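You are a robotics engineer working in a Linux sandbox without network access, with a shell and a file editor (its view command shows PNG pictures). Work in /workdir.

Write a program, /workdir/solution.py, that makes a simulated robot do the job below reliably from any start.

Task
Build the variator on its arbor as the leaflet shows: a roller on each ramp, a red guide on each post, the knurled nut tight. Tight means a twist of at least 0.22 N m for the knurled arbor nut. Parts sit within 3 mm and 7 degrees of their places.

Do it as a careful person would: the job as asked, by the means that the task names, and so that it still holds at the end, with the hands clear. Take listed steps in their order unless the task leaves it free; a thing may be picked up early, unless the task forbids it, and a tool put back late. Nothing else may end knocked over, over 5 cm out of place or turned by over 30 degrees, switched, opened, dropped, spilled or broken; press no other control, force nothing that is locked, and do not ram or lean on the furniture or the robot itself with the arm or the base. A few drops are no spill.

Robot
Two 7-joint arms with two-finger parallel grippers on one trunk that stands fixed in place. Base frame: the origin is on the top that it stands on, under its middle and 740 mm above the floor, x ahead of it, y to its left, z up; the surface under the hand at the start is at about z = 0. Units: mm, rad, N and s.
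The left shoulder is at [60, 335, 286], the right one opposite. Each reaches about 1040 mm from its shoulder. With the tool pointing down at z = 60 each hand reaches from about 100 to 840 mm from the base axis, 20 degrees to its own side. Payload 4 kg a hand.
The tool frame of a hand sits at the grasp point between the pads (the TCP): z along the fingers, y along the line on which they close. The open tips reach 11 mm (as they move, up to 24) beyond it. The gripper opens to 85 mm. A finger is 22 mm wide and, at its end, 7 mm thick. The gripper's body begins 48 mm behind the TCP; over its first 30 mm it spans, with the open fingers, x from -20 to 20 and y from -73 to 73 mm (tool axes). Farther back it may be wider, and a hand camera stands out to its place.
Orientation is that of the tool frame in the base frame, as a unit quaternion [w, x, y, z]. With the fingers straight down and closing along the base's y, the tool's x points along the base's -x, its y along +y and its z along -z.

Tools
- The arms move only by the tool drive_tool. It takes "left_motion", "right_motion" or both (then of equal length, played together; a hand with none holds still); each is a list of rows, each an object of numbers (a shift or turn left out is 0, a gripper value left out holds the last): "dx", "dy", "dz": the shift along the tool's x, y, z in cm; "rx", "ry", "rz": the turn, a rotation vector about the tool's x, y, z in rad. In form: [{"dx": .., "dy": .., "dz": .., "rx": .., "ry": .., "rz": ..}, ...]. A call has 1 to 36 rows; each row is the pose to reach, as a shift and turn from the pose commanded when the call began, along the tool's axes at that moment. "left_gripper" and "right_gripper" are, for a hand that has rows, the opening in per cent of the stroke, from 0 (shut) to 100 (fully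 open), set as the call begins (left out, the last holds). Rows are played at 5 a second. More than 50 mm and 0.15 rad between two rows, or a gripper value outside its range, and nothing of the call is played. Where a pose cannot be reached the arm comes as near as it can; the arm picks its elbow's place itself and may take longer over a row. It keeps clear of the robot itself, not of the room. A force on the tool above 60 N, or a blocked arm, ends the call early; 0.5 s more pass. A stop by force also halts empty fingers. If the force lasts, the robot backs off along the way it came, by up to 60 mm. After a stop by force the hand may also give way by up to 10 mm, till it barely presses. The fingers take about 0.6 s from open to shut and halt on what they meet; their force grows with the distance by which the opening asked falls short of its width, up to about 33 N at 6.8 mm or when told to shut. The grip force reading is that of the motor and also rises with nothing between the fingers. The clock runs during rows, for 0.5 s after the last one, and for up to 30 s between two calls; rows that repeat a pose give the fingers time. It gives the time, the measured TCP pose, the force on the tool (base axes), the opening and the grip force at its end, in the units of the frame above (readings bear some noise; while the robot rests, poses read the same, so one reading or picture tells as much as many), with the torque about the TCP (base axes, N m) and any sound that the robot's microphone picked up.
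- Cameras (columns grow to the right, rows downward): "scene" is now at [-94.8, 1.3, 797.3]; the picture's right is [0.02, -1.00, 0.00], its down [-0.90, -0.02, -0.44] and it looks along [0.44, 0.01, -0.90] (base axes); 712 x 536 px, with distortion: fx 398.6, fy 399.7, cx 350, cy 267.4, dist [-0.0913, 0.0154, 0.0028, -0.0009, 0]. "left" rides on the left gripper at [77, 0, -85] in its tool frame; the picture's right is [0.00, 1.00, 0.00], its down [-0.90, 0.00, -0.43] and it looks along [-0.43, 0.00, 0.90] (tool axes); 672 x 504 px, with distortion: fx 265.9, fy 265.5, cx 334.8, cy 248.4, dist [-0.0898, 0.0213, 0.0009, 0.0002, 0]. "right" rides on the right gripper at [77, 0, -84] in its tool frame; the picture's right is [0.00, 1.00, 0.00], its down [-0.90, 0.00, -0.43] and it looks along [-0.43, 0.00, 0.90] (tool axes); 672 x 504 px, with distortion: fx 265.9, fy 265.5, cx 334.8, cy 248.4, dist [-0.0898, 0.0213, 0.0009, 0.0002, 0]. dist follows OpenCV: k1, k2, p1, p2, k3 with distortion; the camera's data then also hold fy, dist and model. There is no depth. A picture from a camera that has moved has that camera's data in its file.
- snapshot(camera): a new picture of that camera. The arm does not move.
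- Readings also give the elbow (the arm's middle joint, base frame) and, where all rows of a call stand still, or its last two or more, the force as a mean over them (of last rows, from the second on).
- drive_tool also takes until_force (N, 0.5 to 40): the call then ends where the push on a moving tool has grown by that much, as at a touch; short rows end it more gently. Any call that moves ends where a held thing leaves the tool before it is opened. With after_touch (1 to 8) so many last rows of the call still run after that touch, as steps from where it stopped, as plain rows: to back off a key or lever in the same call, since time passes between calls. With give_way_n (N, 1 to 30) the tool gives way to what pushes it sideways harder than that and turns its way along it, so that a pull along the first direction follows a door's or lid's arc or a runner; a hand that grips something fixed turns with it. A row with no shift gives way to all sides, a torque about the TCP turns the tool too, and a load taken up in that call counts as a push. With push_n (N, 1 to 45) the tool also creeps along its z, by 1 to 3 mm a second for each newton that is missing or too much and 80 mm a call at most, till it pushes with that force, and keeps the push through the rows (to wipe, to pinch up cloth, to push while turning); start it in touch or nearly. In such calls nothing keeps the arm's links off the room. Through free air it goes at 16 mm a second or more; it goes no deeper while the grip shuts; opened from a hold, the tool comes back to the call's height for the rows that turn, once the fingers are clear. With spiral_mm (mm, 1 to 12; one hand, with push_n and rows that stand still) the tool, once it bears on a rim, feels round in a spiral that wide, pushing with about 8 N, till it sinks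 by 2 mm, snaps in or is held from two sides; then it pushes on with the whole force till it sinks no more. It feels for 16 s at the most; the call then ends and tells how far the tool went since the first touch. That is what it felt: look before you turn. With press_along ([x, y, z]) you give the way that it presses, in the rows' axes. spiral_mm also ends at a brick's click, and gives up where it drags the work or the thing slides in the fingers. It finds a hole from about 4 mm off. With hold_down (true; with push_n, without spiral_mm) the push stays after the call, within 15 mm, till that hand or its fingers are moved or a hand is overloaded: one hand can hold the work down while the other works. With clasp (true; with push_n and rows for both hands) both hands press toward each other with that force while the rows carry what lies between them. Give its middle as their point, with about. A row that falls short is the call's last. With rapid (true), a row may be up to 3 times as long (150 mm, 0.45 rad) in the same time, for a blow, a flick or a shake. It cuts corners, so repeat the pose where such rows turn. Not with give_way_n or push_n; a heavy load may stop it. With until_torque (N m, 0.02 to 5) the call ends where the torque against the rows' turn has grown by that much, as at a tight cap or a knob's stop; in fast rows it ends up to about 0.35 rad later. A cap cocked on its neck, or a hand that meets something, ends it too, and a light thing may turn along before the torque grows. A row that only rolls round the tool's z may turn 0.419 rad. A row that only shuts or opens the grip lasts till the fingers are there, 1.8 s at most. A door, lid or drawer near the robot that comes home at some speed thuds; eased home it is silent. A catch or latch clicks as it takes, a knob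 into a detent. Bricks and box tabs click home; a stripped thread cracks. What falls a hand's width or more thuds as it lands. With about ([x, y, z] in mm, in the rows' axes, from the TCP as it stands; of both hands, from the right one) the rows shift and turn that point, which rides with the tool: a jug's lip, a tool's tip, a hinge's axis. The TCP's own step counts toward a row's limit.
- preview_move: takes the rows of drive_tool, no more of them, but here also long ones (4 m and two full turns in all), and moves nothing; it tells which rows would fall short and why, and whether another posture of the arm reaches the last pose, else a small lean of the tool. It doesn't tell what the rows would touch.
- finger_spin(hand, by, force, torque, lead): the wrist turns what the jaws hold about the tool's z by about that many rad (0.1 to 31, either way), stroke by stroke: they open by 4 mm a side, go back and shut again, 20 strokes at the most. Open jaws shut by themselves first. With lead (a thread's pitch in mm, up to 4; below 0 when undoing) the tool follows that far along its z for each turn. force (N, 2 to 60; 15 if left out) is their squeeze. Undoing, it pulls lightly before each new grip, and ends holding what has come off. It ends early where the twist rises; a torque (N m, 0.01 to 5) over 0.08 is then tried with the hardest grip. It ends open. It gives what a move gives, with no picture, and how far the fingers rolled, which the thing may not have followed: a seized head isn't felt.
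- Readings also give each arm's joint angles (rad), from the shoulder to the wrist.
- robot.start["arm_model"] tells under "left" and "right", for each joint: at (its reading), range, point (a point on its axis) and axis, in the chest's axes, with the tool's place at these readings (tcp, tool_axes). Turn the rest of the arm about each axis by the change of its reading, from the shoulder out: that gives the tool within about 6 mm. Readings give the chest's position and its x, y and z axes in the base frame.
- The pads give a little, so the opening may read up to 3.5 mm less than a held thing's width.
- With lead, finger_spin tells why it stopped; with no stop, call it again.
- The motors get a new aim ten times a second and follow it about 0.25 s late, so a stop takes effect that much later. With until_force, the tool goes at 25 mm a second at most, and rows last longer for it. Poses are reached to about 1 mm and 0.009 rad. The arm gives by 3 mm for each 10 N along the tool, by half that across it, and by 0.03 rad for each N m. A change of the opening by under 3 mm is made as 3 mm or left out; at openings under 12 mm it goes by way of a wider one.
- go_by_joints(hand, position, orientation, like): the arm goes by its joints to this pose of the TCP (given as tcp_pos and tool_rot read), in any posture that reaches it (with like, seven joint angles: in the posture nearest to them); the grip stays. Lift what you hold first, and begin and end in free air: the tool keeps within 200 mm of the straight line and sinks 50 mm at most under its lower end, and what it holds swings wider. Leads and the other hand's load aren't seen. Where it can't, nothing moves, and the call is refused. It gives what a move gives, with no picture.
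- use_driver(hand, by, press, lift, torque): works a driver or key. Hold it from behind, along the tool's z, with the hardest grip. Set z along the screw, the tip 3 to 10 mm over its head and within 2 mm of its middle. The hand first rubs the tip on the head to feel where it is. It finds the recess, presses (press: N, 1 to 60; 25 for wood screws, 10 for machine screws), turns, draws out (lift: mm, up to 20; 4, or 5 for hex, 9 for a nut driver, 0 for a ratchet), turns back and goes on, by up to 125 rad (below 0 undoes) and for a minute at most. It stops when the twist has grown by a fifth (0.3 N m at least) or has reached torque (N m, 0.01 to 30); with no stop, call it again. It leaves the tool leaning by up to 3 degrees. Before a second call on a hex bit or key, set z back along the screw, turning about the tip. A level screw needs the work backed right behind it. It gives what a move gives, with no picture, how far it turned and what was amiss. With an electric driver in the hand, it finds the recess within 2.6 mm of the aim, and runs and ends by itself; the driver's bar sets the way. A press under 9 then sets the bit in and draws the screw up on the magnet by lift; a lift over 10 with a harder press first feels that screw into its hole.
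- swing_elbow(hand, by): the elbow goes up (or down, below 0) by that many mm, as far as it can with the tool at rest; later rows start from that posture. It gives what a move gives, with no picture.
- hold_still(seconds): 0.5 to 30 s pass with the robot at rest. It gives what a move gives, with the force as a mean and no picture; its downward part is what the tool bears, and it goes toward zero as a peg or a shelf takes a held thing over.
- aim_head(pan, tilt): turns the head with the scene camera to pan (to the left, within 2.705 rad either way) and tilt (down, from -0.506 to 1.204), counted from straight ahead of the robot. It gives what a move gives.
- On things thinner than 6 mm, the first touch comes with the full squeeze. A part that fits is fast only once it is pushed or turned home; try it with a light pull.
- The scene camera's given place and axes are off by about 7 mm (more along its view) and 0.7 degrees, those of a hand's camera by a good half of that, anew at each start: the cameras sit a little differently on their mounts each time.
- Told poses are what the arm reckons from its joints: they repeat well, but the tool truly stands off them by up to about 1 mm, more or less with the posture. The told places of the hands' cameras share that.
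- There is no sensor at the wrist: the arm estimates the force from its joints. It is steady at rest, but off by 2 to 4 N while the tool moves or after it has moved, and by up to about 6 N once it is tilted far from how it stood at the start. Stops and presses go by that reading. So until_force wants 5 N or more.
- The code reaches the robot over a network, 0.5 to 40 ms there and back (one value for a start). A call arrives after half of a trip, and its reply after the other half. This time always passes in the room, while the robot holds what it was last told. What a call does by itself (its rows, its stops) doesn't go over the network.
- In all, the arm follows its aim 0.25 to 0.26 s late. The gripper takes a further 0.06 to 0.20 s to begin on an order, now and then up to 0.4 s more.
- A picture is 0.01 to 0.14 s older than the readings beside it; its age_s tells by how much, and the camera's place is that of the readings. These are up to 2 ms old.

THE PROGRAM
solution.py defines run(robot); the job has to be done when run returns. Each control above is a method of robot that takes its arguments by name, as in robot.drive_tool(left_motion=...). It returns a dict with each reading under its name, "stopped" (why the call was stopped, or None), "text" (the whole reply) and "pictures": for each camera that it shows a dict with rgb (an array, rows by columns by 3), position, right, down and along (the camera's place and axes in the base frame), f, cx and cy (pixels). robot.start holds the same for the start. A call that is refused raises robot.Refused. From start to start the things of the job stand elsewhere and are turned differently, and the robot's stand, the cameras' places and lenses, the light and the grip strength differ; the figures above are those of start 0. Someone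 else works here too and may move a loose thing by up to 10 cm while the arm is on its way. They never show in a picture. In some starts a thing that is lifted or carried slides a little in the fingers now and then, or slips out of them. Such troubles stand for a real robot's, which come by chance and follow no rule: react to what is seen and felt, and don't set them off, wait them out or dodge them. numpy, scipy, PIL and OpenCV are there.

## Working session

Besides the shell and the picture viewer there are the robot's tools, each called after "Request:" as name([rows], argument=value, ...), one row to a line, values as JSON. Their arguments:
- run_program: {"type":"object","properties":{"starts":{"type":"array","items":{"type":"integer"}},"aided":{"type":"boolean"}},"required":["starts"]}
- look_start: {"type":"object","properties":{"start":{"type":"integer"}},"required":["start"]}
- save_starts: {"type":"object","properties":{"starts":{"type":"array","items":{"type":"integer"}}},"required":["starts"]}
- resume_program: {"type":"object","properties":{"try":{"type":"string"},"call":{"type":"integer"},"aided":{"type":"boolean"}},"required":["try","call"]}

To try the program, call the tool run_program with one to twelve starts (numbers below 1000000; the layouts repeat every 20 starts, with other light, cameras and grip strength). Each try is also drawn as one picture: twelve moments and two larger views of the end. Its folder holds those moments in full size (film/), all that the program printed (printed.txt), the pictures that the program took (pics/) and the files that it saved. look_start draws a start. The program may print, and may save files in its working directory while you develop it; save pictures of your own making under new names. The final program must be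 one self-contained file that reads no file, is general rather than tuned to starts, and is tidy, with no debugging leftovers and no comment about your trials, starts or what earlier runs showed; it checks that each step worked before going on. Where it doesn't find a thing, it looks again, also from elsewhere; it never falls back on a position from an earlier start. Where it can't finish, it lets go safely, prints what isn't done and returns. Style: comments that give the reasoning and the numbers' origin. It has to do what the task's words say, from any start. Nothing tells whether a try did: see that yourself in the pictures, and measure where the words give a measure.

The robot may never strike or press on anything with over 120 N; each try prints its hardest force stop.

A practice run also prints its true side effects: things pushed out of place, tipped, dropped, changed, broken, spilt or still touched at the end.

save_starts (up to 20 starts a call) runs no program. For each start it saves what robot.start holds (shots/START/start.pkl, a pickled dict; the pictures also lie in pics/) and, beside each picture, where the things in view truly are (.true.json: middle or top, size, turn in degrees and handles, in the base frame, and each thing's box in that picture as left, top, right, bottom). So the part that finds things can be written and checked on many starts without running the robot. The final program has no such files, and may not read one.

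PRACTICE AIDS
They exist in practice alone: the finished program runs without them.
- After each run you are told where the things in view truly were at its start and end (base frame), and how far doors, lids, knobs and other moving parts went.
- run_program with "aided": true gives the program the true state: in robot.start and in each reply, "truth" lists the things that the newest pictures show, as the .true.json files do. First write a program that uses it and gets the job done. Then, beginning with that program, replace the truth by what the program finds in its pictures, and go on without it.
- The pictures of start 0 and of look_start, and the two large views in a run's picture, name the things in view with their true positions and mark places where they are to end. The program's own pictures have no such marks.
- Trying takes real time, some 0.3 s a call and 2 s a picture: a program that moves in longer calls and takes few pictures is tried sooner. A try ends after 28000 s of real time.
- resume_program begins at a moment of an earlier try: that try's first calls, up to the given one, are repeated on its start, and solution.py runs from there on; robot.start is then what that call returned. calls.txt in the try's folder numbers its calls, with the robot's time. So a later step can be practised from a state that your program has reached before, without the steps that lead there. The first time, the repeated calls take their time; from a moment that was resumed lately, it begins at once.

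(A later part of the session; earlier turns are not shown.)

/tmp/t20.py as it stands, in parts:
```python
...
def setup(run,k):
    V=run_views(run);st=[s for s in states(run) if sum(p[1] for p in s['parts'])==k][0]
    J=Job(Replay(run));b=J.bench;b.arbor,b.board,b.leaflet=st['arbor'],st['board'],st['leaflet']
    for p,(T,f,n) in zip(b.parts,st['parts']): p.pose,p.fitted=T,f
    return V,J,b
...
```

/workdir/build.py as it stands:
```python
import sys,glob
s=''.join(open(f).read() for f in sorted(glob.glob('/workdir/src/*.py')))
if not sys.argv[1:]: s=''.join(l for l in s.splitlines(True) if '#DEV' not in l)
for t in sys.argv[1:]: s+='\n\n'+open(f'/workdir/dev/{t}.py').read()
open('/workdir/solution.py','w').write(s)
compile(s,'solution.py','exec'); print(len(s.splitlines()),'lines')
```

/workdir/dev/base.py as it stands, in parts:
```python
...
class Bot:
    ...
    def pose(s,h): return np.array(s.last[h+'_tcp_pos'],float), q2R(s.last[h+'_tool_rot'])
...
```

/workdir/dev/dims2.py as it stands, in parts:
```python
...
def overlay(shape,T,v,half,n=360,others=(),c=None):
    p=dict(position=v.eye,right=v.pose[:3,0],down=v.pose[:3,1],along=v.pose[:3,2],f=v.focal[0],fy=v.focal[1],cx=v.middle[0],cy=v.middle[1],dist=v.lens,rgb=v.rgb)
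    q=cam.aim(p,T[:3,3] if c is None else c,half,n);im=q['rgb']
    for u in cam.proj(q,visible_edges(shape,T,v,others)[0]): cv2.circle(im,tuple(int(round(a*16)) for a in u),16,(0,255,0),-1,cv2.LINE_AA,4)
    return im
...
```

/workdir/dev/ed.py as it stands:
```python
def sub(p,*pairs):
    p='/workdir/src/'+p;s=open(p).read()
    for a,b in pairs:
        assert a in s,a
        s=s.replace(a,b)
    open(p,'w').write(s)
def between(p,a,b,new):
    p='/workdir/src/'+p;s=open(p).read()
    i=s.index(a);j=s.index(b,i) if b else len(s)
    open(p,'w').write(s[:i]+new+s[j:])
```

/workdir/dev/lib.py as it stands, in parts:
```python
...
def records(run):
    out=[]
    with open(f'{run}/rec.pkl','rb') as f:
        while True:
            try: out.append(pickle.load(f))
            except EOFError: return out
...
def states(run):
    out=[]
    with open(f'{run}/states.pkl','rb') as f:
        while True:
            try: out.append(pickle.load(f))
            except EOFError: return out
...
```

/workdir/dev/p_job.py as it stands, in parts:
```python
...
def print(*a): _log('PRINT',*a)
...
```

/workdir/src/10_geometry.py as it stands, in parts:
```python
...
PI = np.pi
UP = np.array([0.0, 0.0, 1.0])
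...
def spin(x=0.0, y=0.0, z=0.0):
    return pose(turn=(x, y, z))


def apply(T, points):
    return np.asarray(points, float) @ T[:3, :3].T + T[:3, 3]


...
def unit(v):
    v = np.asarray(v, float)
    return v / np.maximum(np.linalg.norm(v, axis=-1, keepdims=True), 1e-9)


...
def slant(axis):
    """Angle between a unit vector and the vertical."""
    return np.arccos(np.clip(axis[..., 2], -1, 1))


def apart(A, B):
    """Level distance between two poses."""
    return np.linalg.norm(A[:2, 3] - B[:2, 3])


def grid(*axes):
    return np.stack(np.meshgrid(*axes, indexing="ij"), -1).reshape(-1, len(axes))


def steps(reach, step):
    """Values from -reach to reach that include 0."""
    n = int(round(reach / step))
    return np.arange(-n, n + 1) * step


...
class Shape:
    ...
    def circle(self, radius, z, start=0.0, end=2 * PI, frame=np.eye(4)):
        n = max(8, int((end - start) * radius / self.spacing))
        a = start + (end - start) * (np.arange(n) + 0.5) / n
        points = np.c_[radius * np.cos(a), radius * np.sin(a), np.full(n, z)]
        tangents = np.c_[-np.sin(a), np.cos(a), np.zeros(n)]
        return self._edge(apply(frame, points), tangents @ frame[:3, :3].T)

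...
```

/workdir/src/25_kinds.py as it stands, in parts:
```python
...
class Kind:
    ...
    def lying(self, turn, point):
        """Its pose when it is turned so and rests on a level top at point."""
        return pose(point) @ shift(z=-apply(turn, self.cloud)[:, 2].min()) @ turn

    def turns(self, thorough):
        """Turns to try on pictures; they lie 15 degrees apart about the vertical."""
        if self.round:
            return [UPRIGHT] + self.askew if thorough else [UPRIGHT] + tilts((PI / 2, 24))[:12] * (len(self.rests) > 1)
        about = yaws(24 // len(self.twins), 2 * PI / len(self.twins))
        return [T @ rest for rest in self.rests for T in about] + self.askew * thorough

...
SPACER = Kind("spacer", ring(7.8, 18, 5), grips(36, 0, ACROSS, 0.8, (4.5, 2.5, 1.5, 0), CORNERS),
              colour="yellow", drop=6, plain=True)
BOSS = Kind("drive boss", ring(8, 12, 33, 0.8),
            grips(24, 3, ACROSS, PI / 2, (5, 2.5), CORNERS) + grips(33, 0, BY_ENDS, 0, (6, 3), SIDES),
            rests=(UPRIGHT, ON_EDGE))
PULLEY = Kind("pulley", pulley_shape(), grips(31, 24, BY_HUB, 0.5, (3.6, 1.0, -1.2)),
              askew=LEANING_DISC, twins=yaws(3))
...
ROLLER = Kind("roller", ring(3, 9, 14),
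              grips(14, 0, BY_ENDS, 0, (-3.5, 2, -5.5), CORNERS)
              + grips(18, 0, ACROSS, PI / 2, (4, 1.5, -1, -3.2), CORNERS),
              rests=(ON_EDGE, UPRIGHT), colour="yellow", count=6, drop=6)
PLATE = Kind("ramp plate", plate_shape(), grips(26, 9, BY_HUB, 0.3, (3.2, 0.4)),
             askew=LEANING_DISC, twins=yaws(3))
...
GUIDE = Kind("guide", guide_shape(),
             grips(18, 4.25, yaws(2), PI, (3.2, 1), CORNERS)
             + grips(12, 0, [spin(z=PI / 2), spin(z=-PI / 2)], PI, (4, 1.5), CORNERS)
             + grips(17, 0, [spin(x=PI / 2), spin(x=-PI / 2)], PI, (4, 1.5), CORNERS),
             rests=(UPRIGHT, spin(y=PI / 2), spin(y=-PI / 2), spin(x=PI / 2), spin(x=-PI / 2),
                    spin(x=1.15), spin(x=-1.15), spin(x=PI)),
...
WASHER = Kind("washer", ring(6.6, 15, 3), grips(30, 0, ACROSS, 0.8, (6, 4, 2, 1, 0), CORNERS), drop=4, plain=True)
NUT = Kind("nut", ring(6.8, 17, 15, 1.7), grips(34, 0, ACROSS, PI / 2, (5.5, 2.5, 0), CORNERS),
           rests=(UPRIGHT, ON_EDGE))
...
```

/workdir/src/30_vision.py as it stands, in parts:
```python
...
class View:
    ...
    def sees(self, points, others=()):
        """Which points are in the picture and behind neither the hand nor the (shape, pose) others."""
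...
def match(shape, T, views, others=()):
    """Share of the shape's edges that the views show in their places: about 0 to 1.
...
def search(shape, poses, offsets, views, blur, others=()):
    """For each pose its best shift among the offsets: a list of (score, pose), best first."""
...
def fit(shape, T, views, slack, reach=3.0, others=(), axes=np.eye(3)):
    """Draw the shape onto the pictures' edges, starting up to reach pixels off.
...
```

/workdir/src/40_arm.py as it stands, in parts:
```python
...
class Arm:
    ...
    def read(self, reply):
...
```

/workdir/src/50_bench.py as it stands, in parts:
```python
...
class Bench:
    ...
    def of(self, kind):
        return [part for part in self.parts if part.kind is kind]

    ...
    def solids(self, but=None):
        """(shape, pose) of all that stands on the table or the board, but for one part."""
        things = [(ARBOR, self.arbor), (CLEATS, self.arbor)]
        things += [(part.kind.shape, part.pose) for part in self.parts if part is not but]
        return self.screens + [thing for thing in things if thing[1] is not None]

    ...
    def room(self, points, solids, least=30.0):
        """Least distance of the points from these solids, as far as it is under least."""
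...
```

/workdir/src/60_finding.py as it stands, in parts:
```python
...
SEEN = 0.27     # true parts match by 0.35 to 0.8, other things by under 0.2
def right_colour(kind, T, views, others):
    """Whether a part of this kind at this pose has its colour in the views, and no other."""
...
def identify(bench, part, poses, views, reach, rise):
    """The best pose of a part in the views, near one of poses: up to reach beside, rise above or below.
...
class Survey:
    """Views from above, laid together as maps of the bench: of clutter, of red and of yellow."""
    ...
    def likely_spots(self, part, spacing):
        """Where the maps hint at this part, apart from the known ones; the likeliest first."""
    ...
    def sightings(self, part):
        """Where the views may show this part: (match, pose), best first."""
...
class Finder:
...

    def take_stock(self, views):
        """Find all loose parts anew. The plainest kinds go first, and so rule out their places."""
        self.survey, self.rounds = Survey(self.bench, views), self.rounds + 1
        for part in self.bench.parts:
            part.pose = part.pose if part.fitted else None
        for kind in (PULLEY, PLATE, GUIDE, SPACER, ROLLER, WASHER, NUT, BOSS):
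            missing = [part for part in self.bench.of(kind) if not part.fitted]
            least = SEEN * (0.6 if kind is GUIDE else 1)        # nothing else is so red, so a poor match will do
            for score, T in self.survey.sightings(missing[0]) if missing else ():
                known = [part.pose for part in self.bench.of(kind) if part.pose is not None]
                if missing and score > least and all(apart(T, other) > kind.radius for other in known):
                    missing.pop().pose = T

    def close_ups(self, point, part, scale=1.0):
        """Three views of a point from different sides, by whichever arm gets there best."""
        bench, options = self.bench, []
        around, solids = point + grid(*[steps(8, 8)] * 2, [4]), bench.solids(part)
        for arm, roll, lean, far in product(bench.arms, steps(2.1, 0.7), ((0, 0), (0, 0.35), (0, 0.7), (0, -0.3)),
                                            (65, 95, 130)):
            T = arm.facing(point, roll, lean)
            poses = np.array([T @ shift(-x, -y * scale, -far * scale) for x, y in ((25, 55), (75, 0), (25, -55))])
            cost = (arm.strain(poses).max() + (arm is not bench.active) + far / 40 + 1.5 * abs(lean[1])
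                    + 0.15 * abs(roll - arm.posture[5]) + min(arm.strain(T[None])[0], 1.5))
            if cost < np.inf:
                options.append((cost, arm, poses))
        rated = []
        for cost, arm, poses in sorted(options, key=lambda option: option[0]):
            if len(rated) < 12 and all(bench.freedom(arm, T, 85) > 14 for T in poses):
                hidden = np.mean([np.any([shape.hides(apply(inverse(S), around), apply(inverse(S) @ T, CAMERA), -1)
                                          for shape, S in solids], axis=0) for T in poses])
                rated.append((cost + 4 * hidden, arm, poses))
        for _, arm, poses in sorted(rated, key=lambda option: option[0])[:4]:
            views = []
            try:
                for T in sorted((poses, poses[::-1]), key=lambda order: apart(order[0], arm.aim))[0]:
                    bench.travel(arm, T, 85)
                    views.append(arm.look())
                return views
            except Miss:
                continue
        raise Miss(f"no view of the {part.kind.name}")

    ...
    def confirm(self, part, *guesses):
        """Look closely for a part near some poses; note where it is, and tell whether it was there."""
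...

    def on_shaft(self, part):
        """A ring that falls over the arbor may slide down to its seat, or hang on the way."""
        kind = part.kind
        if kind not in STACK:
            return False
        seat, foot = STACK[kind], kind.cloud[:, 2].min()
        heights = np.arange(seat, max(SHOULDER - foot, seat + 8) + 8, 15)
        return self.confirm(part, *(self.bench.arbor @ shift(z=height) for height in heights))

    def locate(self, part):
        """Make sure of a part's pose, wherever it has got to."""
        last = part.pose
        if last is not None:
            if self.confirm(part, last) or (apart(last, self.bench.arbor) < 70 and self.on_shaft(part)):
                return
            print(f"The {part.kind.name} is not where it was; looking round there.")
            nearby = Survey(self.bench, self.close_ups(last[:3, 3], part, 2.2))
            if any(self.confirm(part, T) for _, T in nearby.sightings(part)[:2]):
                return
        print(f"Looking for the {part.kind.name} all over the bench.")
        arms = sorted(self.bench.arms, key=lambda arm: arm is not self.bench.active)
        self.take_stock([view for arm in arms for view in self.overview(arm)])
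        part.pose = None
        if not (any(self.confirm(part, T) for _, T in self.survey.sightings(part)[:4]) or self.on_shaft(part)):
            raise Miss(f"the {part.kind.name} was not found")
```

```bash
cd /workdir; cat > /tmp/t40.py <<'EOF'
__name__='x';exec(open('/tmp/t20.py').read())
run='runs/031_start202'
V,J,b=setup(run,0);n0=states(run)[0]['n']
ks=[n for n,v in sorted(V.items()) if n<=n0 and v.cam!='scene' and abs(v.hand[0][1][2,3]-220)<3 and abs(v.hand[0][1][2,2]+1)<1e-3]
vs=[V[k] for k in ks];print(ks)
S=Survey(b,vs);boss=b.of(BOSS)[0];c=np.array([179,145,12.])
for i,s in enumerate(S.likely_spots(boss,21.6)):
    if np.linalg.norm(s[:2]-c[:2])<30: print(i,s)
    if i>60:break
t=time.time();print([(round(s,2),T[:3,3]) for s,T in S.sightings(boss)],time.time()-t)
T=pose(c,(0,0,np.radians(-4)))@spin(y=PI/2)
around=c+grid(steps(12,12),steps(12,12),[0])
use=sorted([v for v in vs if v.sees(around,S.screens).mean()>0.7],key=lambda v:np.linalg.norm(v.eye-c))
print(len(use),[round(match(BOSS.shape,T,[v]),2) for v in use],match(BOSS.shape,fit(BOSS.shape,T,use[:4],(2,2,0,0,0,.1)),use[:4]))
ims=[overlay([],v,c,45,300) for v in use[:5]]
cv2.imwrite('pics/a.png',np.hstack(ims)[:,:,::-1])
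EOF
python /tmp/t40.py
```

```text
[36, 39, 42, 45, 48, 78, 81, 84, 87, 90]
20 [195. 150.   0.]
52 [201. 129.   0.]
60 [159. 144.   0.]
[(np.float64(0.27), array([191.24, 414.46,  20.  ])), (np.float64(0.24), array([ 277.38, -200.23,   25.88])), (np.float64(0.17), array([228.68, 135.86,  31.65]))] 48.094796895980835
4 [np.float64(0.29), np.float64(0.32), np.float64(0.34), np.float64(0.35)] 0.32687851951136504
```

View /workdir/pics/a.png

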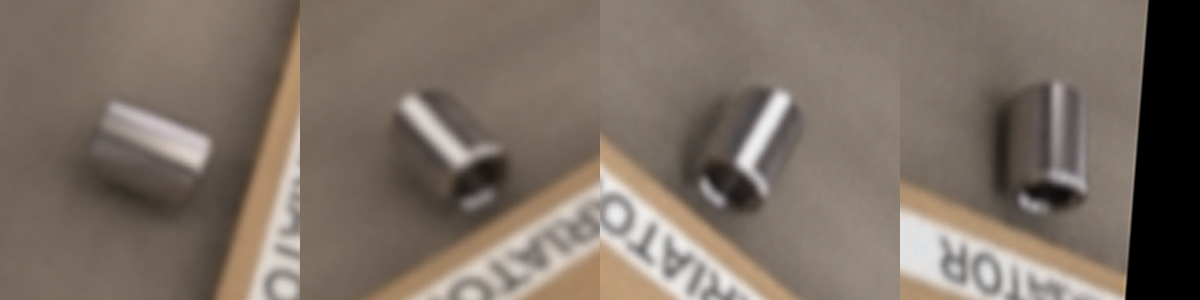

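```bash
cd /workdir; cat > /tmp/t41.py <<'EOF'
__name__='x';exec(open('/tmp/t20.py').read())
run='runs/031_start202'
V,J,b=setup(run,0);n0=states(run)[0]['n']
vs=[V[k] for k in [36, 39, 42, 45, 48, 78, 81, 84, 87, 90]]
S=Survey(b,vs);boss=b.of(BOSS)[0];c=np.array([179,145,12.])
for spot in ([195,150,0.],[180,144,0.],[159,144,0.]):
    spot=np.array(spot);around = spot + grid(steps(12, 12), steps(12, 12), [12])
    views=sorted([v for v in vs if v.sees(around,S.screens).mean()>0.7],key=lambda v:np.linalg.norm(v.eye-spot))[:4]
    spot[2]=10;poses=[BOSS.lying(t,spot) for t in BOSS.turns(True)]
    pixel=min(np.linalg.norm(v.eye-spot)/v.focal[0] for v in views);step=max(2*pixel,18/8)
    offsets=grid(steps(18,step),steps(18,step),steps(11,1.5*step))
    print(spot,len(views),step,offsets.min(0))
    for s,T in search(BOSS.shape,poses,offsets,views,round(0.6*step/pixel,1))[:8]: print('  %.2f'%s,T[:3,3],T[:3,2])
    s,T=identify(b,boss,poses,views,18,11);print('->',s,T is not None and T[:3,3])
m=cv2.GaussianBlur(S.maps[None],(0,0),0.45*12/3)
im=cv2.resize(np.clip(m[30:110,260:330]*600,0,255).astype(np.uint8),None,fx=8,fy=8,interpolation=0);im=cv2.cvtColor(im,8)
cv2.circle(im,(int((145/3+240-260+.5)*8),int((179/3-30+.5)*8)),5,(0,0,255),-1);cv2.imwrite('pics/a.png',im)
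print(m[52:70,288].round(2))
EOF
python /tmp/t41.py
```

```text
[195. 150.  10.] 4 2.5261827869370412 [-17.68 -17.68 -11.37]
  0.36 [179.84 144.95  10.63] [1. 0. 0.]
  0.36 [179.84 144.95  10.63] [-1.  0.  0.]
  0.32 [179.84 147.47  10.63] [ 0.97 -0.26  0.  ]
  0.31 [179.84 147.47  10.63] [-0.97  0.26  0.  ]
  0.31 [212.68 155.05  39.18] [-0.89  0.    0.45]
  0.28 [182.37 152.53  31.61] [0.   0.89 0.45]
  0.28 [182.37 139.9   10.63] [0.97 0.26 0.  ]
  0.27 [182.37 139.9   10.63] [-0.97 -0.26  0.  ]
-> 0.05998926123069275 [214.14 155.68  36.78]
[180. 144.  10.] 4 2.5048925004575406 [-17.53 -17.53 -11.27]
  0.37 [180.   141.5   10.73] [1. 0. 0.]
  0.36 [180.   141.5   10.73] [-1.  0.  0.]
  0.32 [185.01 133.98  24.06] [0.   0.89 0.45]
  0.30 [182.5  138.99  10.73] [-0.97 -0.26  0.  ]
  0.30 [182.5  138.99  10.73] [0.97 0.26 0.  ]
  0.29 [180.   146.5   10.73] [ 0.97 -0.26  0.  ]
  0.28 [180.   146.5   10.73] [-0.97  0.26  0.  ]
  0.26 [182.5  133.98  18.56] [0.   0.64 0.76]
-> 0.0 False
[159. 144.  10.] 4 2.4626613086422937 [-17.24 -17.24 -11.08]
  0.31 [176.24 156.31  27.82] [0.   0.89 0.45]
  0.25 [176.24 126.76  16.73] [0.34 0.82 0.45]
  0.23 [176.24 161.24  14.61] [-0.26 -0.97  0.  ]
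  0.23 [176.24 161.24  14.61] [0.26 0.97 0.  ]
  0.22 [173.78 161.24  18.31] [-0. -1.  0.]
  0.21 [173.78 161.24  14.61] [0. 1. 0.]
  0.21 [173.78 151.39  27.82] [-0.34  0.82  0.45]
  0.21 [176.24 144.    16.73] [-0.89  0.    0.45]
-> 0.0 False
[0.29 0.31 0.32 0.31 0.28 0.26 0.26 0.28 0.31 0.36 0.42 0.46 0.49 0.49 0.46 0.41 0.36 0.32]
```

```bash
cd /workdir; cat > /tmp/t42.py <<'EOF'
__name__='x';exec(open('/tmp/t20.py').read())
run='runs/031_start202'
V,J,b=setup(run,0);n0=states(run)[0]['n']
vs=[V[k] for k in [36, 39, 42, 45, 48, 78, 81, 84, 87, 90]]
boss=b.of(BOSS)[0];kind=BOSS
spot=np.array([195,150,0.]);around = spot + grid(steps(12, 12), steps(12, 12), [12])
views=sorted([v for v in vs if v.sees(around,b.screens).mean()>0.7],key=lambda v:np.linalg.norm(v.eye-spot))[:4]
T=pose((179.84,144.95,10.63))@spin(y=PI/2);step=2.5
def show(n,T): print(n,T[:3,3],T[:3,2],'%.2f'%match(kind.shape,T,views),'room %.1f'%b.room(apply(T,kind.cloud),b.floors+b.solids(boss)),right_colour(kind,T,views,[]))
show('s',T)
T = search(kind.shape, [T], grid(*[steps(step, step / 2)] * 3), views, 0.8)[0][1];show('s2',T)
T = fit(kind.shape, T, views, (2, 2, 2, 0.1, 0.1, 0.1), 3.0);show('fit',T)
up = unit(UP - T[:3, 2] * T[2, 2])
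flat = pose(T[:3, 3], pose(turn=unit(np.cross(up, UP)) * slant(up))[:3, :3] @ T[:3, :3])
flat = fit(kind.shape, flat, views, (2, 2, 2, 0, 0, 0.1), 2.0);show('flat',flat)
EOF
python /tmp/t42.py
```

```text
s [179.84 144.95  10.63] [1. 0. 0.] 0.38 room -5.0 True
s2 [179.84 144.95  10.63] [1. 0. 0.] 0.38 room -5.0 True
fit [178.72 144.77  11.24] [ 0.99 -0.06 -0.09] 0.42 room -4.6 True
flat [179.06 144.67  11.85] [ 1.   -0.06  0.  ] 0.34 room -5.1 True
```

```bash
cd /workdir; cat > /tmp/t43.py <<'EOF'
__name__='x';exec(open('/tmp/t20.py').read())
run='runs/031_start202'
V,J,b=setup(run,0)
for p in b.parts[-3:]: print(p.kind.name,p.pose[:3,3],p.pose[:3,2])
vs=[V[k] for k in [36, 39, 42, 45, 48, 78, 81, 84, 87, 90]]
S=Survey(b,vs);nut=b.parts[-1];nut.pose=None
print([(round(s,2),T[:3,3],T[:3,2]) for s,T in S.sightings(nut)])
print([(round(s,2),T[:3,3],T[:3,2]) for s,T in S.sightings(b.of(BOSS)[0])])
EOF
python /tmp/t43.py; grep -n "nut" runs/031_start202/log.txt | grep -v "   nut \[" | cut -c1-170
```

```text
guide [ 341.78 -197.36   20.5 ] [-0.  0.  1.]
washer [ 435.81 -134.59   21.5 ] [0. 0. 1.]
nut [178.62 144.57  13.87] [0.04 0.65 0.76]
[(np.float64(0.3), array([178.62, 144.57,  13.87]), array([0.04, 0.65, 0.76])), (np.float64(0.16), array([381.39, -19.42,  27.6 ]), array([-0.89,  0.35,  0.29]))]
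[(np.float64(0.43), array([179.1 , 144.69,  12.  ]), array([-1.  ,  0.05,  0.  ])), (np.float64(0.23), array([192.24, 414.98,  20.  ]), array([-1., -0.,  0.])), (np.float64(0.17), array([228.68, 135.86,  31.65]), array([-0.24, -0.61,  0.75]))]
314:[841 913s] FOUND nut [198.24 410.01  12.09] tilt 32 yaw -177.5 m 0.36 true-est [ 0.76 -0.01  0.91] tilt 28 yaw 1.0
324:[874 960s] FOUND nut [172.88 251.35   7.5 ] tilt 0 yaw 54.1 m 0.56 true-est [-0.88  0.65  0.5 ] tilt 0 yaw -9.0
337:[890 987s]   nut down [0.5  0.51 7.7 ] [ 1.3  0.5 -0.4]
362:[920 1202s] FOUND nut [362.14 113.78 113.21] tilt 0 yaw -89.6 m 0.62 true-est [-0.14 -0.78 -1.21] tilt 0 yaw 24.0
365:[922 1209s] PRINT The variator is built and its nut is tight.
```

```bash
cd /workdir; cat > /tmp/t44.py <<'EOF'
exec(open('/workdir/dev/lib.py').read())
R=records('runs/031_start202')
for n in range(176,245):
    name,kw,r=R[n]
    h='left' if any('left' in k or v=='left' for k,v in kw.items() if isinstance(v,(str,list))) else 'right'
    if name=='preview_move': print(n,name,h,[ (k,str(v)[:150]) for k,v in r.items() if 'fall short' in k])
    elif name=='drive_tool': print(n,name,h,r[h+'_tcp_pos'],r['time_s'],r['stopped'])
    else: print(n,name,kw)
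EOF
python /tmp/t44.py | grep -v "preview_move.*\[\]" | cut -c1-260
```

```text
177 drive_tool right [376.1, -378.0, 219.9] 226.4 None
178 snapshot {'camera': 'right'}
180 drive_tool right [511.3, -495.1, 219.9] 228.5 None
181 snapshot {'camera': 'right'}
183 drive_tool right [264.8, -648.3, 219.8] 231.2 None
184 snapshot {'camera': 'right'}
186 drive_tool right [230.5, -579.4, 285.5] 262.8 None
188 drive_tool left [190.3, 465.7, 74.5] 265.2 None
189 snapshot {'camera': 'left'}
191 drive_tool left [182.8, 399.3, 107.8] 266.7 None
192 snapshot {'camera': 'left'}
194 drive_tool left [243.8, 369.4, 75.6] 268.1 None
195 snapshot {'camera': 'left'}
196 drive_tool left [243.4, 369.7, 75.7] 270.0 None
197 snapshot {'camera': 'scene'}
199 drive_tool left [168.7, 51.5, 220.4] 274.1 None
200 snapshot {'camera': 'left'}
202 drive_tool left [383.7, 46.8, 219.5] 276.5 None
203 snapshot {'camera': 'left'}
205 drive_tool left [341.6, 227.3, 219.9] 278.6 None
206 snapshot {'camera': 'left'}
208 drive_tool left [490.1, 351.1, 219.9] 280.7 None
209 snapshot {'camera': 'left'}
211 drive_tool left [332.5, 496.7, 219.8] 283.1 None
212 snapshot {'camera': 'left'}
214 drive_tool left [229.8, 580.2, 286.5] 284.9 None
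216 drive_tool right [167.5, -50.9, 220.8] 289.7 None
217 snapshot {'camera': 'right'}
219 drive_tool right [384.2, -46.7, 219.9] 291.9 None
220 snapshot {'camera': 'right'}
222 drive_tool right [341.9, -227.3, 221.1] 294.0 None
223 snapshot {'camera': 'right'}
225 drive_tool right [489.9, -351.6, 220.0] 296.0 None
226 snapshot {'camera': 'right'}
228 drive_tool right [332.4, -497.2, 219.6] 298.3 None
229 snapshot {'camera': 'right'}
231 drive_tool right [224.3, 106.5, 75.9] 333.1 None
232 snapshot {'camera': 'right'}
234 drive_tool right [160.8, 70.8, 77.8] 334.5 None
235 snapshot {'camera': 'right'}
237 drive_tool right [119.2, 133.5, 77.3] 335.9 None
238 snapshot {'camera': 'right'}
240 drive_tool right [191.9, 143.9, 61.6] 342.5 None
242 snapshot {'camera': 'right'}
243 drive_tool right [190.9, 143.7, 53.0] 343.9 None
244 drive_tool right [191.4, 143.6, 28.6] 345.6 None
```

```bash
cd /workdir; python - <<'EOF'
exec(open('/workdir/dev/ed.py').read())
between('60_finding.py',"    def take_stock(self, views):","    def close_ups(",'''    def take_stock(self, views):
        """Find all loose parts anew. The plainest kinds go first, and so rule out their places.

        From afar the small steel parts can pass for each other, so of those the best match takes a place."""
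        self.survey, self.rounds = Survey(self.bench, views), self.rounds + 1
        loose = [part for part in self.bench.parts if not part.fitted]
        for part in loose:
            part.pose = None
        for kinds in ([PULLEY], [PLATE], [GUIDE], [SPACER], [ROLLER], [WASHER, NUT, BOSS]):
            missing, taken = {kind: [part for part in loose if part.kind is kind] for kind in kinds}, []
            found = [(*sighting, kind) for kind, parts in missing.items() if parts
                     for sighting in self.survey.sightings(parts[0])]
            for score, T, kind in sorted(found, key=lambda sighting: -sighting[0]):
                least = SEEN * (0.6 if kind is GUIDE else 1)        # nothing else is so red, so a poor match will do
                if missing[kind] and score > least and all(apart(T, other) > kind.radius for other in taken):
                    missing[kind].pop().pose = T
                    taken.append(T)

''')
sub('60_finding.py',
("""    def on_shaft(self, part):""",'''    def confirm_any(self, part, sightings):
        """Look closely at one sighting after another. A false one may lie where no camera gets to."""
        for _, T in sightings:
            with suppress(Miss):
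                if self.confirm(part, T):
                    return True
        return False

    def on_shaft(self, part):'''),
("if any(self.confirm(part, T) for _, T in nearby.sightings(part)[:2]):","if self.confirm_any(part, nearby.sightings(part)[:2]):"),
("if not (any(self.confirm(part, T) for _, T in self.survey.sightings(part)[:4]) or self.on_shaft(part)):","if not (self.confirm_any(part, self.survey.sightings(part)[:4]) or self.on_shaft(part)):"))
EOF
sed -i 's/^ *tr=R\[n0\].*//' /tmp/t24.py; python /tmp/t24.py runs/031_start202 runs/031_start210 runs/031_start213; ls runs/*/rec.pkl | tr '\n' ' '
```

```text
runs/031_start202 10 97 s [0.8, 0.7, 1.6, 0.7, 0.7, 0.7, 0.9, 0.5, 0.9, 0.7, 1.0, 0.9, 1.0, 1.0, -1.0]
runs/031_start210 10 59 s [0.9, 1.2, 1.7, 0.3, 0.2, 1.1, 0.3, 0.3, 0.9, 0.5, 1.4, 0.9, 0.6, 0.6, 0.5]
runs/031_start213 10 60 s [1.4, 0.5, 1.2, 3.0, 0.4, 2.4, 0.6, 0.7, 1.0, 0.9, 1.4, 1.1, 1.4, 1.1, 1.7]
runs/007_start2/rec.pkl runs/007_start9/rec.pkl runs/008_start2/rec.pkl runs/009_start15/rec.pkl runs/009_start24/rec.pkl runs/009_start29/rec.pkl runs/009_start30/rec.pkl runs/009_start31/rec.pkl runs/009_start32/rec.pkl runs/009_start37/rec.pkl runs/010_start0/rec.pkl runs/012_start0/rec.pkl runs/013_start0/rec.pkl runs/014_start0/rec.pkl runs/016_start8/rec.pkl runs/017_start12/rec.pkl runs/017_start9/rec.pkl runs/019_start0/rec.pkl runs/019_start1/rec.pkl runs/019_start2/rec.pkl runs/019_start3/rec.pkl runs/021_start9/rec.pkl runs/024_start100/rec.pkl runs/024_start101/rec.pkl runs/024_start109/rec.pkl runs/024_start112/rec.pkl runs/024_start114/rec.pkl runs/024_start116/rec.pkl runs/024_start118/rec.pkl runs/026_start118/rec.pkl runs/028_start126/rec.pkl runs/030_start210/rec.pkl runs/030_start213/rec.pkl runs/031_start202/rec.pkl runs/031_start210/rec.pkl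 runs/031_start213/rec.pkl 
```

```bash
cd /workdir; python build.py; awk 'length>120{print FILENAME": "FNR": "length}' solution.py; python /tmp/names.py | grep -v "unused local"; grep -c "DEV\|_log" solution.py; rm -rf /tmp/src_032; cp -r src /tmp/src_032; df -h /workdir | tail -1
```

```text
2076 lines
unused globals {'run'}
attrs set never read set()
methods never used {'__init__'}
attrs read never set ['CELL', 'CHOICE', 'Refused', 'aim_head', 'as_matrix', 'as_rotvec', 'cholesky', 'clear', 'drive_tool', 'extend', 'finger_spin', 'from_matrix', 'from_quat', 'get', 'index', 'inv', 'items', 'join', 'pop', 'preview_move', 'snapshot', 'start', 'svd', 'values', 'vertices', 'x']
long lines 0
0
/dev/vda        252G  3.1G   79G   4% /
```

Request:
run_program(starts=[230,231,232,233,234,235,236,237,238,239])

```text
start 230: the program ran to its end; ended at 1203 s after 905 calls; force stops 0; side effects: none; picture: runs/032_start230/film.png
truly, at the start (base frame, mm): brass spacer middle [265.0, 230.0, 23.0], turned -90.0 degrees; drive boss middle [214.0, 210.0, 29.0], turned 36.0 degrees; variator pulley middle [395.0, 280.0, 33.0], turned -90.0 degrees; roller weight middle [255.0, -40.0, 21.0], turned -90.0 degrees; roller weight middle [255.0, -95.0, 21.0], turned -90.0 degrees; roller weight middle [255.0, -150.0, 21.0], turned -90.0 degrees; roller weight middle [310.0, -40.0, 21.0], turned -90.0 degrees; roller weight middle [310.0, -95.0, 21.0], turned -90.0 degrees; roller weight middle [310.0, -150.0, 21.0], turned -90.0 degrees; ramp plate middle [415.0, -80.0, 26.0], turned -90.0 degrees; slide guide middle [181.0, 14.0, 9.0], turned -38.0 degrees; slide guide middle [299.0, 0.0, 21.0], turned -143.0 degrees; slide guide middle [537.0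, -217.0, 6.0], turned 31.0 degrees; arbor washer middle [435.0, -185.0, 22.0], turned -90.0 degrees; knurled arbor nut middle [179.0, 351.0, 8.0], turned 13.0 degrees; variator arbor middle [360.0, 90.0, 63.0], turned -90.0 degrees
truly, at the end (base frame, mm): variator pulley middle [361.0, 91.0, 77.0], turned 150.0 degrees; ramp plate middle [360.0, 91.0, 96.0], turned -91.0 degrees; slide guide middle [380.0, 124.0, 93.0], turned 61.0 degrees; slide guide middle [379.0, 58.0, 93.0], turned -61.0 degrees; slide guide middle [323.0, 91.0, 93.0], turned 180.0 degrees; knurled arbor nut middle [360.0, 90.0, 112.0], turned 28.0 degrees
the pulley has slipped out of the fingers
The pulley is not where it was; looking round there.
the roller has slipped out of the fingers
The roller is not where it was; looking round there.
the fingers met something beside the roller
The roller is not where it was; looking round there.
the nut has slipped out of the fingers
The variator is built and its nut is tight.

start 231: the program ran to its end; ended at 917 s after 695 calls; force stops 0; side effects: none; picture: runs/032_start231/film.png
truly, at the start (base frame, mm): brass spacer middle [265.0, 230.0, 23.0], turned -90.0 degrees; drive boss middle [162.0, -4.0, 17.0], turned -79.0 degrees; variator pulley middle [395.0, 280.0, 33.0], turned -90.0 degrees; roller weight middle [255.0, -40.0, 21.0], turned -90.0 degrees; roller weight middle [255.0, -95.0, 21.0], turned -90.0 degrees; roller weight middle [255.0, -150.0, 21.0], turned -90.0 degrees; roller weight middle [310.0, -40.0, 21.0], turned -90.0 degrees; roller weight middle [310.0, -95.0, 21.0], turned -90.0 degrees; roller weight middle [310.0, -150.0, 21.0], turned -90.0 degrees; ramp plate middle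 [415.0, -80.0, 26.0], turned -90.0 degrees; slide guide middle [199.0, -144.0, 8.0], turned 91.0 degrees; slide guide middle [488.0, -237.0, 21.0], turned 117.0 degrees; slide guide middle [376.0, -277.0, 9.0], turned 30.0 degrees; arbor washer middle [435.0, -185.0, 22.0], turned -90.0 degrees; knurled arbor nut middle [176.0, 239.0, 8.0], turned -127.0 degrees; variator leaflet middle [603.0, 111.0, 133.0], turned -90.0 degrees
truly, at the end (base frame, mm): variator pulley middle [360.0, 91.0, 77.0], turned -90.0 degrees; ramp plate middle [360.0, 90.0, 96.0], turned -91.0 degrees; slide guide middle [323.0, 91.0, 93.0], turned 179.0 degrees; slide guide middle [380.0, 124.0, 93.0], turned 60.0 degrees; slide guide middle [379.0, 57.0, 93.0], turned -60.0 degrees; arbor washer middle [360.0, 91.0, 103.0], turned -53.0 degrees; knurled arbor nut middle [360.0, 90.0, 112.0], turned -88.0 degrees
no clear way for the right arm
The variator is built and its nut is tight.

start 232: the program ran to its end; ended at 1341 s after 1007 calls; force stops 0; side effects: none; picture: runs/032_start232/film.png
truly, at the start (base frame, mm): brass spacer middle [215.0, 180.0, 23.0], turned -90.0 degrees; drive boss middle [170.0, 372.0, 29.0], turned -89.0 degrees; variator pulley middle [345.0, 230.0, 33.0], turned -90.0 degrees; roller weight middle [205.0, -90.0, 21.0], turned -90.0 degrees; roller weight middle [205.0, -145.0, 21.0], turned -90.0 degrees; roller weight middle [205.0, -200.0, 21.0], turned -90.0 degrees; roller weight middle [260.0, -90.0, 21.0], turned -90.0 degrees; roller weight middle [260.0, -145.0, 21.0], turned -90.0 degrees; roller weight middle [260.0, -200.0, 21.0], turned -90.0 degrees; ramp plate middle [365.0, -130.0, 26.0],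 turned -90.0 degrees; slide guide middle [137.0, -272.0, 9.0], turned 48.0 degrees; slide guide middle [426.0, -259.0, 21.0], turned 107.0 degrees; slide guide middle [447.0, -230.0, 9.0], turned 178.0 degrees; arbor washer middle [385.0, -235.0, 22.0], turned -90.0 degrees; knurled arbor nut middle [150.0, 168.0, 14.0], turned 13.0 degrees; variator leaflet middle [553.0, 98.0, 133.0], turned -90.0 degrees
truly, at the end (base frame, mm): variator pulley middle [310.0, 40.0, 77.0], turned -92.0 degrees; ramp plate middle [310.0, 40.0, 96.0], turned 148.0 degrees; slide guide middle [328.0, 6.0, 93.0], turned -62.0 degrees; slide guide middle [272.0, 41.0, 93.0], turned 178.0 degrees; slide guide middle [330.0, 72.0, 93.0], turned 57.0 degrees; arbor washer middle [310.0, 40.0, 103.0], turned -63.0 degrees; knurled arbor nut middle [310.0, 40.0, 112.0], turned -57.0 degrees
the pulley has slipped out of the fingers
the jaws shut to 14 mm on the pulley
the jaws shut to 14 mm on the pulley
the pulley has slipped out of the fingers
the pulley has slipped out of the fingers
The variator is built and its nut is tight.

start 233: the program ran to its end; ended at 933 s after 719 calls; force stops 0; side effects: none; picture: runs/032_start233/film.png
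truly, at the start (base frame, mm): brass spacer middle [215.0, 230.0, 23.0], turned -90.0 degrees; drive boss middle [114.0, 112.0, 17.0], turned 123.0 degrees; variator pulley middle [345.0, 280.0, 33.0], turned -90.0 degrees; roller weight middle [205.0, -40.0, 21.0], turned -90.0 degrees; roller weight middle [205.0, -95.0, 21.0], turned -90.0 degrees; roller weight middle [205.0, -150.0, 21.0], turned -90.0 degrees; roller weight middle [260.0, -40.0, 21.0], turned -90.0 degrees; roller weight middle [260.0, -95.0, 21.0], turned -90.0 degrees; roller weight middle [260.0, -150.0, 21.0], turned -90.0 degrees; ramp plate middle [365.0, -80.0, 26.0], turned -90.0 degrees; slide guide middle [118.0, -45.0, 9.0], turned -36.0 degrees; slide guide middle [252.0, -274.0, 9.0], turned 110.0 degrees; slide guide middle [402.0, -236.0, 21.0], turned 149.0 degrees; arbor washer middle [385.0, -185.0, 22.0], turned -90.0 degrees; knurled arbor nut middle [172.0, 146.0, 20.0], turned -60.0 degrees; variator leaflet middle [554.0, 33.0, 133.0], turned -90.0 degrees
truly, at the end (base frame, mm): variator pulley middle [310.0, 91.0, 77.0], turned -93.0 degrees; ramp plate middle [310.0, 91.0, 96.0], turned -94.0 degrees; slide guide middle [327.0, 56.0, 93.0], turned -63.0 degrees; slide guide middle [273.0, 93.0, 93.0], turned 176.0 degrees; slide guide middle [331.0, 122.0, 93.0], turned 57.0 degrees; knurled arbor nut middle [310.0, 91.0, 112.0], turned -93.0 degrees
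the pulley has slipped out of the fingers
the guide has slid in the fingers
The variator is built and its nut is tight.

start 234: the program ran to its end; ended at 949 s after 701 calls; force stops 0; side effects: none; picture: runs/032_start234/film.png
truly, at the start (base frame, mm): brass spacer middle [265.0, 280.0, 23.0], turned -90.0 degrees; drive boss middle [223.0, 229.0, 29.0], turned 106.0 degrees; variator pulley middle [395.0, 330.0, 33.0], turned -90.0 degrees; roller weight middle [255.0, 10.0, 21.0], turned -90.0 degrees; roller weight middle [255.0, -45.0, 21.0], turned -90.0 degrees; roller weight middle [255.0, -100.0, 21.0], turned -90.0 degrees; roller weight middle [310.0, 10.0, 21.0], turned -90.0 degrees; roller weight middle [310.0, -45.0, 21.0], turned -90.0 degrees; roller weight middle [310.0, -100.0, 21.0], turned -90.0 degrees; ramp plate middle [415.0, -30.0, 26.0], turned -90.0 degrees; slide guide middle [234.0, 58.0, 21.0], turned -58.0 degrees; slide guide middle [504.0, -94.0, 9.0], turned 172.0 degrees; slide guide middle [392.0, -119.0, 21.0], turned 33.0 degrees; arbor washer middle [435.0, -135.0, 22.0], turned -90.0 degrees; knurled arbor nut middle [245.0, 168.0, 20.0], turned 35.0 degrees; variator leaflet middle [609.0, 180.0, 133.0], turned -92.0 degrees
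truly, at the end (base frame, mm): variator pulley middle [360.0, 140.0, 77.0], turned -92.0 degrees; ramp plate middle [360.0, 140.0, 96.0], turned -93.0 degrees; slide guide middle [377.0, 106.0, 93.0], turned -63.0 degrees; slide guide middle [322.0, 142.0, 93.0], turned 177.0 degrees; slide guide middle [381.0, 173.0, 93.0], turned 57.0 degrees; arbor washer middle [360.0, 141.0, 103.0], turned -71.0 degrees; knurled arbor nut middle [360.0, 140.0, 112.0], turned 38.0 degrees
The variator is built and its nut is tight.

start 235: the program ran to its end; ended at 942 s after 729 calls; force stops 0; side effects: none; picture: runs/032_start235/film.png
truly, at the start (base frame, mm): brass spacer middle [265.0, 280.0, 23.0], turned -90.0 degrees; drive boss middle [212.0, 227.0, 29.0], turned 94.0 degrees; variator pulley middle [395.0, 330.0, 33.0], turned -90.0 degrees; roller weight middle [255.0, 10.0, 21.0], turned -90.0 degrees; roller weight middle [255.0, -45.0, 21.0], turned -90.0 degrees; roller weight middle [255.0, -100.0, 21.0], turned -90.0 degrees; roller weight middle [310.0, 10.0, 21.0], turned -90.0 degrees; roller weight middle [310.0, -45.0, 21.0], turned -90.0 degrees; roller weight middle [310.0, -100.0, 21.0], turned -90.0 degrees; ramp plate middle [415.0, -30.0, 26.0], turned -90.0 degrees; slide guide middle [213.0, -6.0, 21.0], turned -144.0 degrees; slide guide middle [485.0, -220.0, 9.0], turned 83.0 degrees; slide guide middle [473.0, -116.0, 21.0], turned 142.0 degrees; arbor washer middle [435.0, -135.0, 22.0], turned -90.0 degrees; knurled arbor nut middle [281.0, 469.0, 20.0], turned 113.0 degrees; variator leaflet middle [605.0, 145.0, 133.0], turned -91.0 degrees
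truly, at the end (base frame, mm): variator pulley middle [360.0, 140.0, 77.0], turned -90.0 degrees; ramp plate middle [360.0, 141.0, 96.0], turned -90.0 degrees; slide guide middle [379.0, 107.0, 93.0], turned -60.0 degrees; slide guide middle [323.0, 140.0, 93.0], turned -180.0 degrees; slide guide middle [379.0, 173.0, 93.0], turned 60.0 degrees; arbor washer middle [360.0, 140.0, 103.0], turned -67.0 degrees; knurled arbor nut middle [360.0, 140.0, 112.0], turned 77.0 degrees
the nut has slipped out of the fingers
The nut is not where it was; looking round there.
The variator is built and its nut is tight.

start 236: the program ran to its end; ended at 991 s after 767 calls; force stops 0; side effects: none; picture: runs/032_start236/film.png
truly, at the start (base frame, mm): brass spacer middle [265.0, 180.0, 23.0], turned -90.0 degrees; drive boss middle [240.0, 115.0, 29.0], turned -136.0 degrees; variator pulley middle [395.0, 230.0, 33.0], turned -90.0 degrees; roller weight middle [255.0, -90.0, 21.0], turned -90.0 degrees; roller weight middle [255.0, -145.0, 21.0], turned -90.0 degrees; roller weight middle [255.0, -200.0, 21.0], turned -90.0 degrees; roller weight middle [310.0, -90.0, 21.0], turned -90.0 degrees; roller weight middle [310.0, -145.0, 21.0], turned -90.0 degrees; roller weight middle [310.0, -200.0, 21.0], turned -90.0 degrees; ramp plate middle [415.0, -130.0, 26.0], turned -90.0 degrees; slide guide middle [192.0, -219.0, 9.0], turned 61.0 degrees; slide guide middle [351.0, -302.0, 21.0], turned 159.0 degrees; slide guide middle [474.0, -223.0, 21.0], turned 162.0 degrees; arbor washer middle [435.0, -235.0, 22.0], turned -90.0 degrees; knurled arbor nut middle [175.0, 228.0, 8.0], turned -47.0 degrees; variator leaflet middle [619.0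, 79.0, 133.0], turned -89.0 degrees
truly, at the end (base frame, mm): variator pulley middle [360.0, 40.0, 77.0], turned -89.0 degrees; ramp plate middle [361.0, 40.0, 96.0], turned -90.0 degrees; slide guide middle [323.0, 40.0, 93.0], turned -179.0 degrees; slide guide middle [379.0, 74.0, 93.0], turned 61.0 degrees; slide guide middle [380.0, 7.0, 93.0], turned -59.0 degrees; arbor washer middle [361.0, 41.0, 103.0], turned -68.0 degrees; knurled arbor nut middle [360.0, 40.0, 112.0], turned -82.0 degrees
the roller is no longer seen where it was
The roller is not where it was; looking round there.
the guide has slipped out of the fingers
The guide is not where it was; looking round there.
The variator is built and its nut is tight.

start 237: the program ran to its end; ended at 931 s after 733 calls; force stops 0; side effects: none; picture: runs/032_start237/film.png
truly, at the start (base frame, mm): brass spacer middle [265.0, 230.0, 23.0], turned -90.0 degrees; drive boss middle [164.0, 114.0, 17.0], turned -46.0 degrees; variator pulley middle [395.0, 280.0, 33.0], turned -90.0 degrees; roller weight middle [255.0, -40.0, 21.0], turned -90.0 degrees; roller weight middle [255.0, -95.0, 21.0], turned -90.0 degrees; roller weight middle [255.0, -150.0, 21.0], turned -90.0 degrees; roller weight middle [310.0, -40.0, 21.0], turned -90.0 degrees; roller weight middle [310.0, -95.0, 21.0], turned -90.0 degrees; roller weight middle [310.0, -150.0, 21.0], turned -90.0 degrees; ramp plate middle [415.0, -80.0, 26.0], turned -90.0 degrees; slide guide middle [189.0, -215.0, 9.0], turned -52.0 degrees; slide guide middle [387.0, -178.0, 21.0], turned 166.0 degrees; slide guide middle [475.0, -212.0, 21.0], turned 140.0 degrees; arbor washer middle [435.0, -185.0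, 22.0], turned -90.0 degrees; knurled arbor nut middle [200.0, 165.0, 14.0], turned 176.0 degrees; variator leaflet middle [608.0, 79.0, 133.0], turned -90.0 degrees
truly, at the end (base frame, mm): variator pulley middle [361.0, 90.0, 77.0], turned -89.0 degrees; roller weight middle [361.0, 65.0, 77.0], turned -88.0 degrees; ramp plate middle [360.0, 90.0, 96.0], turned -89.0 degrees; slide guide middle [379.0, 123.0, 93.0], turned 61.0 degrees; slide guide middle [323.0, 90.0, 93.0], turned -178.0 degrees; slide guide middle [380.0, 57.0, 93.0], turned -59.0 degrees; arbor washer middle [361.0, 90.0, 103.0], turned 19.0 degrees; knurled arbor nut middle [360.0, 90.0, 112.0], turned 93.0 degrees
the washer has slipped out of the fingers
The washer is not where it was; looking round there.
the nut has slipped out of the fingers
the nut has slipped out of the fingers
The variator is built and its nut is tight.

start 238: the program ran to its end; ended at 802 s after 611 calls; force stops 0; side effects: none; picture: runs/032_start238/film.png
truly, at the start (base frame, mm): brass spacer middle [265.0, 230.0, 23.0], turned -90.0 degrees; drive boss middle [240.0, 90.0, 29.0], turned -53.0 degrees; variator pulley middle [395.0, 280.0, 33.0], turned -90.0 degrees; roller weight middle [255.0, -40.0, 21.0], turned -90.0 degrees; roller weight middle [255.0, -95.0, 21.0], turned -90.0 degrees; roller weight middle [255.0, -150.0, 21.0], turned -90.0 degrees; roller weight middle [310.0, -40.0, 21.0], turned -90.0 degrees; roller weight middle [310.0, -95.0, 21.0], turned -90.0 degrees; roller weight middle [310.0, -150.0, 21.0], turned -90.0 degrees; ramp plate middle [415.0, -80.0, 26.0], turned -90.0 degrees; slide guide middle [196.0, -223.0, 9.0], turned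 -18.0 degrees; slide guide middle [440.0, -233.0, 21.0], turned 171.0 degrees; slide guide middle [487.0, -190.0, 21.0], turned 111.0 degrees; arbor washer middle [435.0, -185.0, 22.0], turned -90.0 degrees; knurled arbor nut middle [222.0, 393.0, 20.0], turned 58.0 degrees; variator arbor middle [360.0, 90.0, 63.0], turned -90.0 degrees
truly, at the end (base frame, mm): drive boss middle [361.0, 90.0, 74.0], turned -68.0 degrees; variator pulley middle [361.0, 91.0, 78.0], turned -126.0 degrees; roller weight middle [255.0, -40.0, 21.0], turned -90.0 degrees; roller weight middle [255.0, -95.0, 21.0], turned -90.0 degrees; roller weight middle [346.0, 70.0, 77.0], turned -125.0 degrees; roller weight middle [310.0, -40.0, 21.0], turned -90.0 degrees; roller weight middle [310.0, -95.0, 21.0], turned -90.0 degrees; roller weight middle [336.0, 92.0, 80.0], turned 172.0 degrees; ramp plate middle [415.0, -80.0, 26.0], turned -90.0 degrees; slide guide middle [196.0, -223.0, 9.0], turned -18.0 degrees; slide guide middle [440.0, -233.0, 21.0], turned 171.0 degrees; slide guide middle [487.0, -190.0, 21.0], turned 111.0 degrees; arbor washer middle [435.0, -185.0, 22.0], turned -90.0 degrees; knurled arbor nut middle [222.0, 393.0, 20.0], turned 58.0 degrees
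no way was found to move the roller; pushing it aside
no way was found to move the roller; pushing it aside
no way was found to move the roller; pushing it aside
no way was found to move the roller; pushing it aside
no way was found to move the roller; pushing it aside
no way was found to move the roller; pushing it aside
no way was found to move the roller; pushing it aside
no way was found to move the roller; pushing it aside
no way was found to move the roller; pushing it aside
Looking for the roller all over the bench.
no way was found to move the roller; pushing it aside
no way was found to move the roller; pushing it aside
no way was found to move the roller; pushing it aside
no way was found to move the roller; pushing it aside
no way was found to move the roller; pushing it aside
no way was found to move the roller; pushing it aside
no way was found to move the roller; pushing it aside
no way was found to move the roller; pushing it aside
no way was found to move the roller; pushing it aside
no way was found to move the roller; pushing it aside
Not fitted: roller, roller, roller, roller, roller, ramp plate, guide, guide, guide, washer, nut

start 239: the program ran to its end; ended at 947 s after 722 calls; force stops 0; side effects: none; picture: runs/032_start239/film.png
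truly, at the start (base frame, mm): brass spacer middle [265.0, 230.0, 23.0], turned -90.0 degrees; drive boss middle [191.0, 140.0, 17.0], turned 93.0 degrees; variator pulley middle [395.0, 280.0, 33.0], turned -90.0 degrees; roller weight middle [255.0, -40.0, 21.0], turned -90.0 degrees; roller weight middle [255.0, -95.0, 21.0], turned -90.0 degrees; roller weight middle [255.0, -150.0, 21.0], turned -90.0 degrees; roller weight middle [310.0, -40.0, 21.0], turned -90.0 degrees; roller weight middle [310.0, -95.0, 21.0], turned -90.0 degrees; roller weight middle [310.0, -150.0, 21.0], turned -90.0 degrees; ramp plate middle [415.0, -80.0, 26.0], turned -90.0 degrees; slide guide middle [284.0, -279.0, 9.0], turned -113.0 degrees; slide guide middle [367.0, -172.0, 21.0], turned 177.0 degrees; slide guide middle [360.0, -250.0, 21.0], turned -23.0 degrees; arbor washer middle [435.0, -185.0, 22.0], turned -90.0 degrees; knurled arbor nut middle [189.0, 382.0, 8.0], turned 129.0 degrees; variator arbor middle [360.0, 90.0, 63.0], turned -90.0 degrees
truly, at the end (base frame, mm): variator pulley middle [360.0, 91.0, 77.0], turned -89.0 degrees; ramp plate middle [359.0, 91.0, 96.0], turned -89.0 degrees; slide guide middle [379.0, 58.0, 93.0], turned -59.0 degrees; slide guide middle [322.0, 91.0, 93.0], turned -179.0 degrees; slide guide middle [378.0, 125.0, 93.0], turned 61.0 degrees; knurled arbor nut middle [360.0, 91.0, 112.0], turned 180.0 degrees
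The variator is built and its nut is tight.
```

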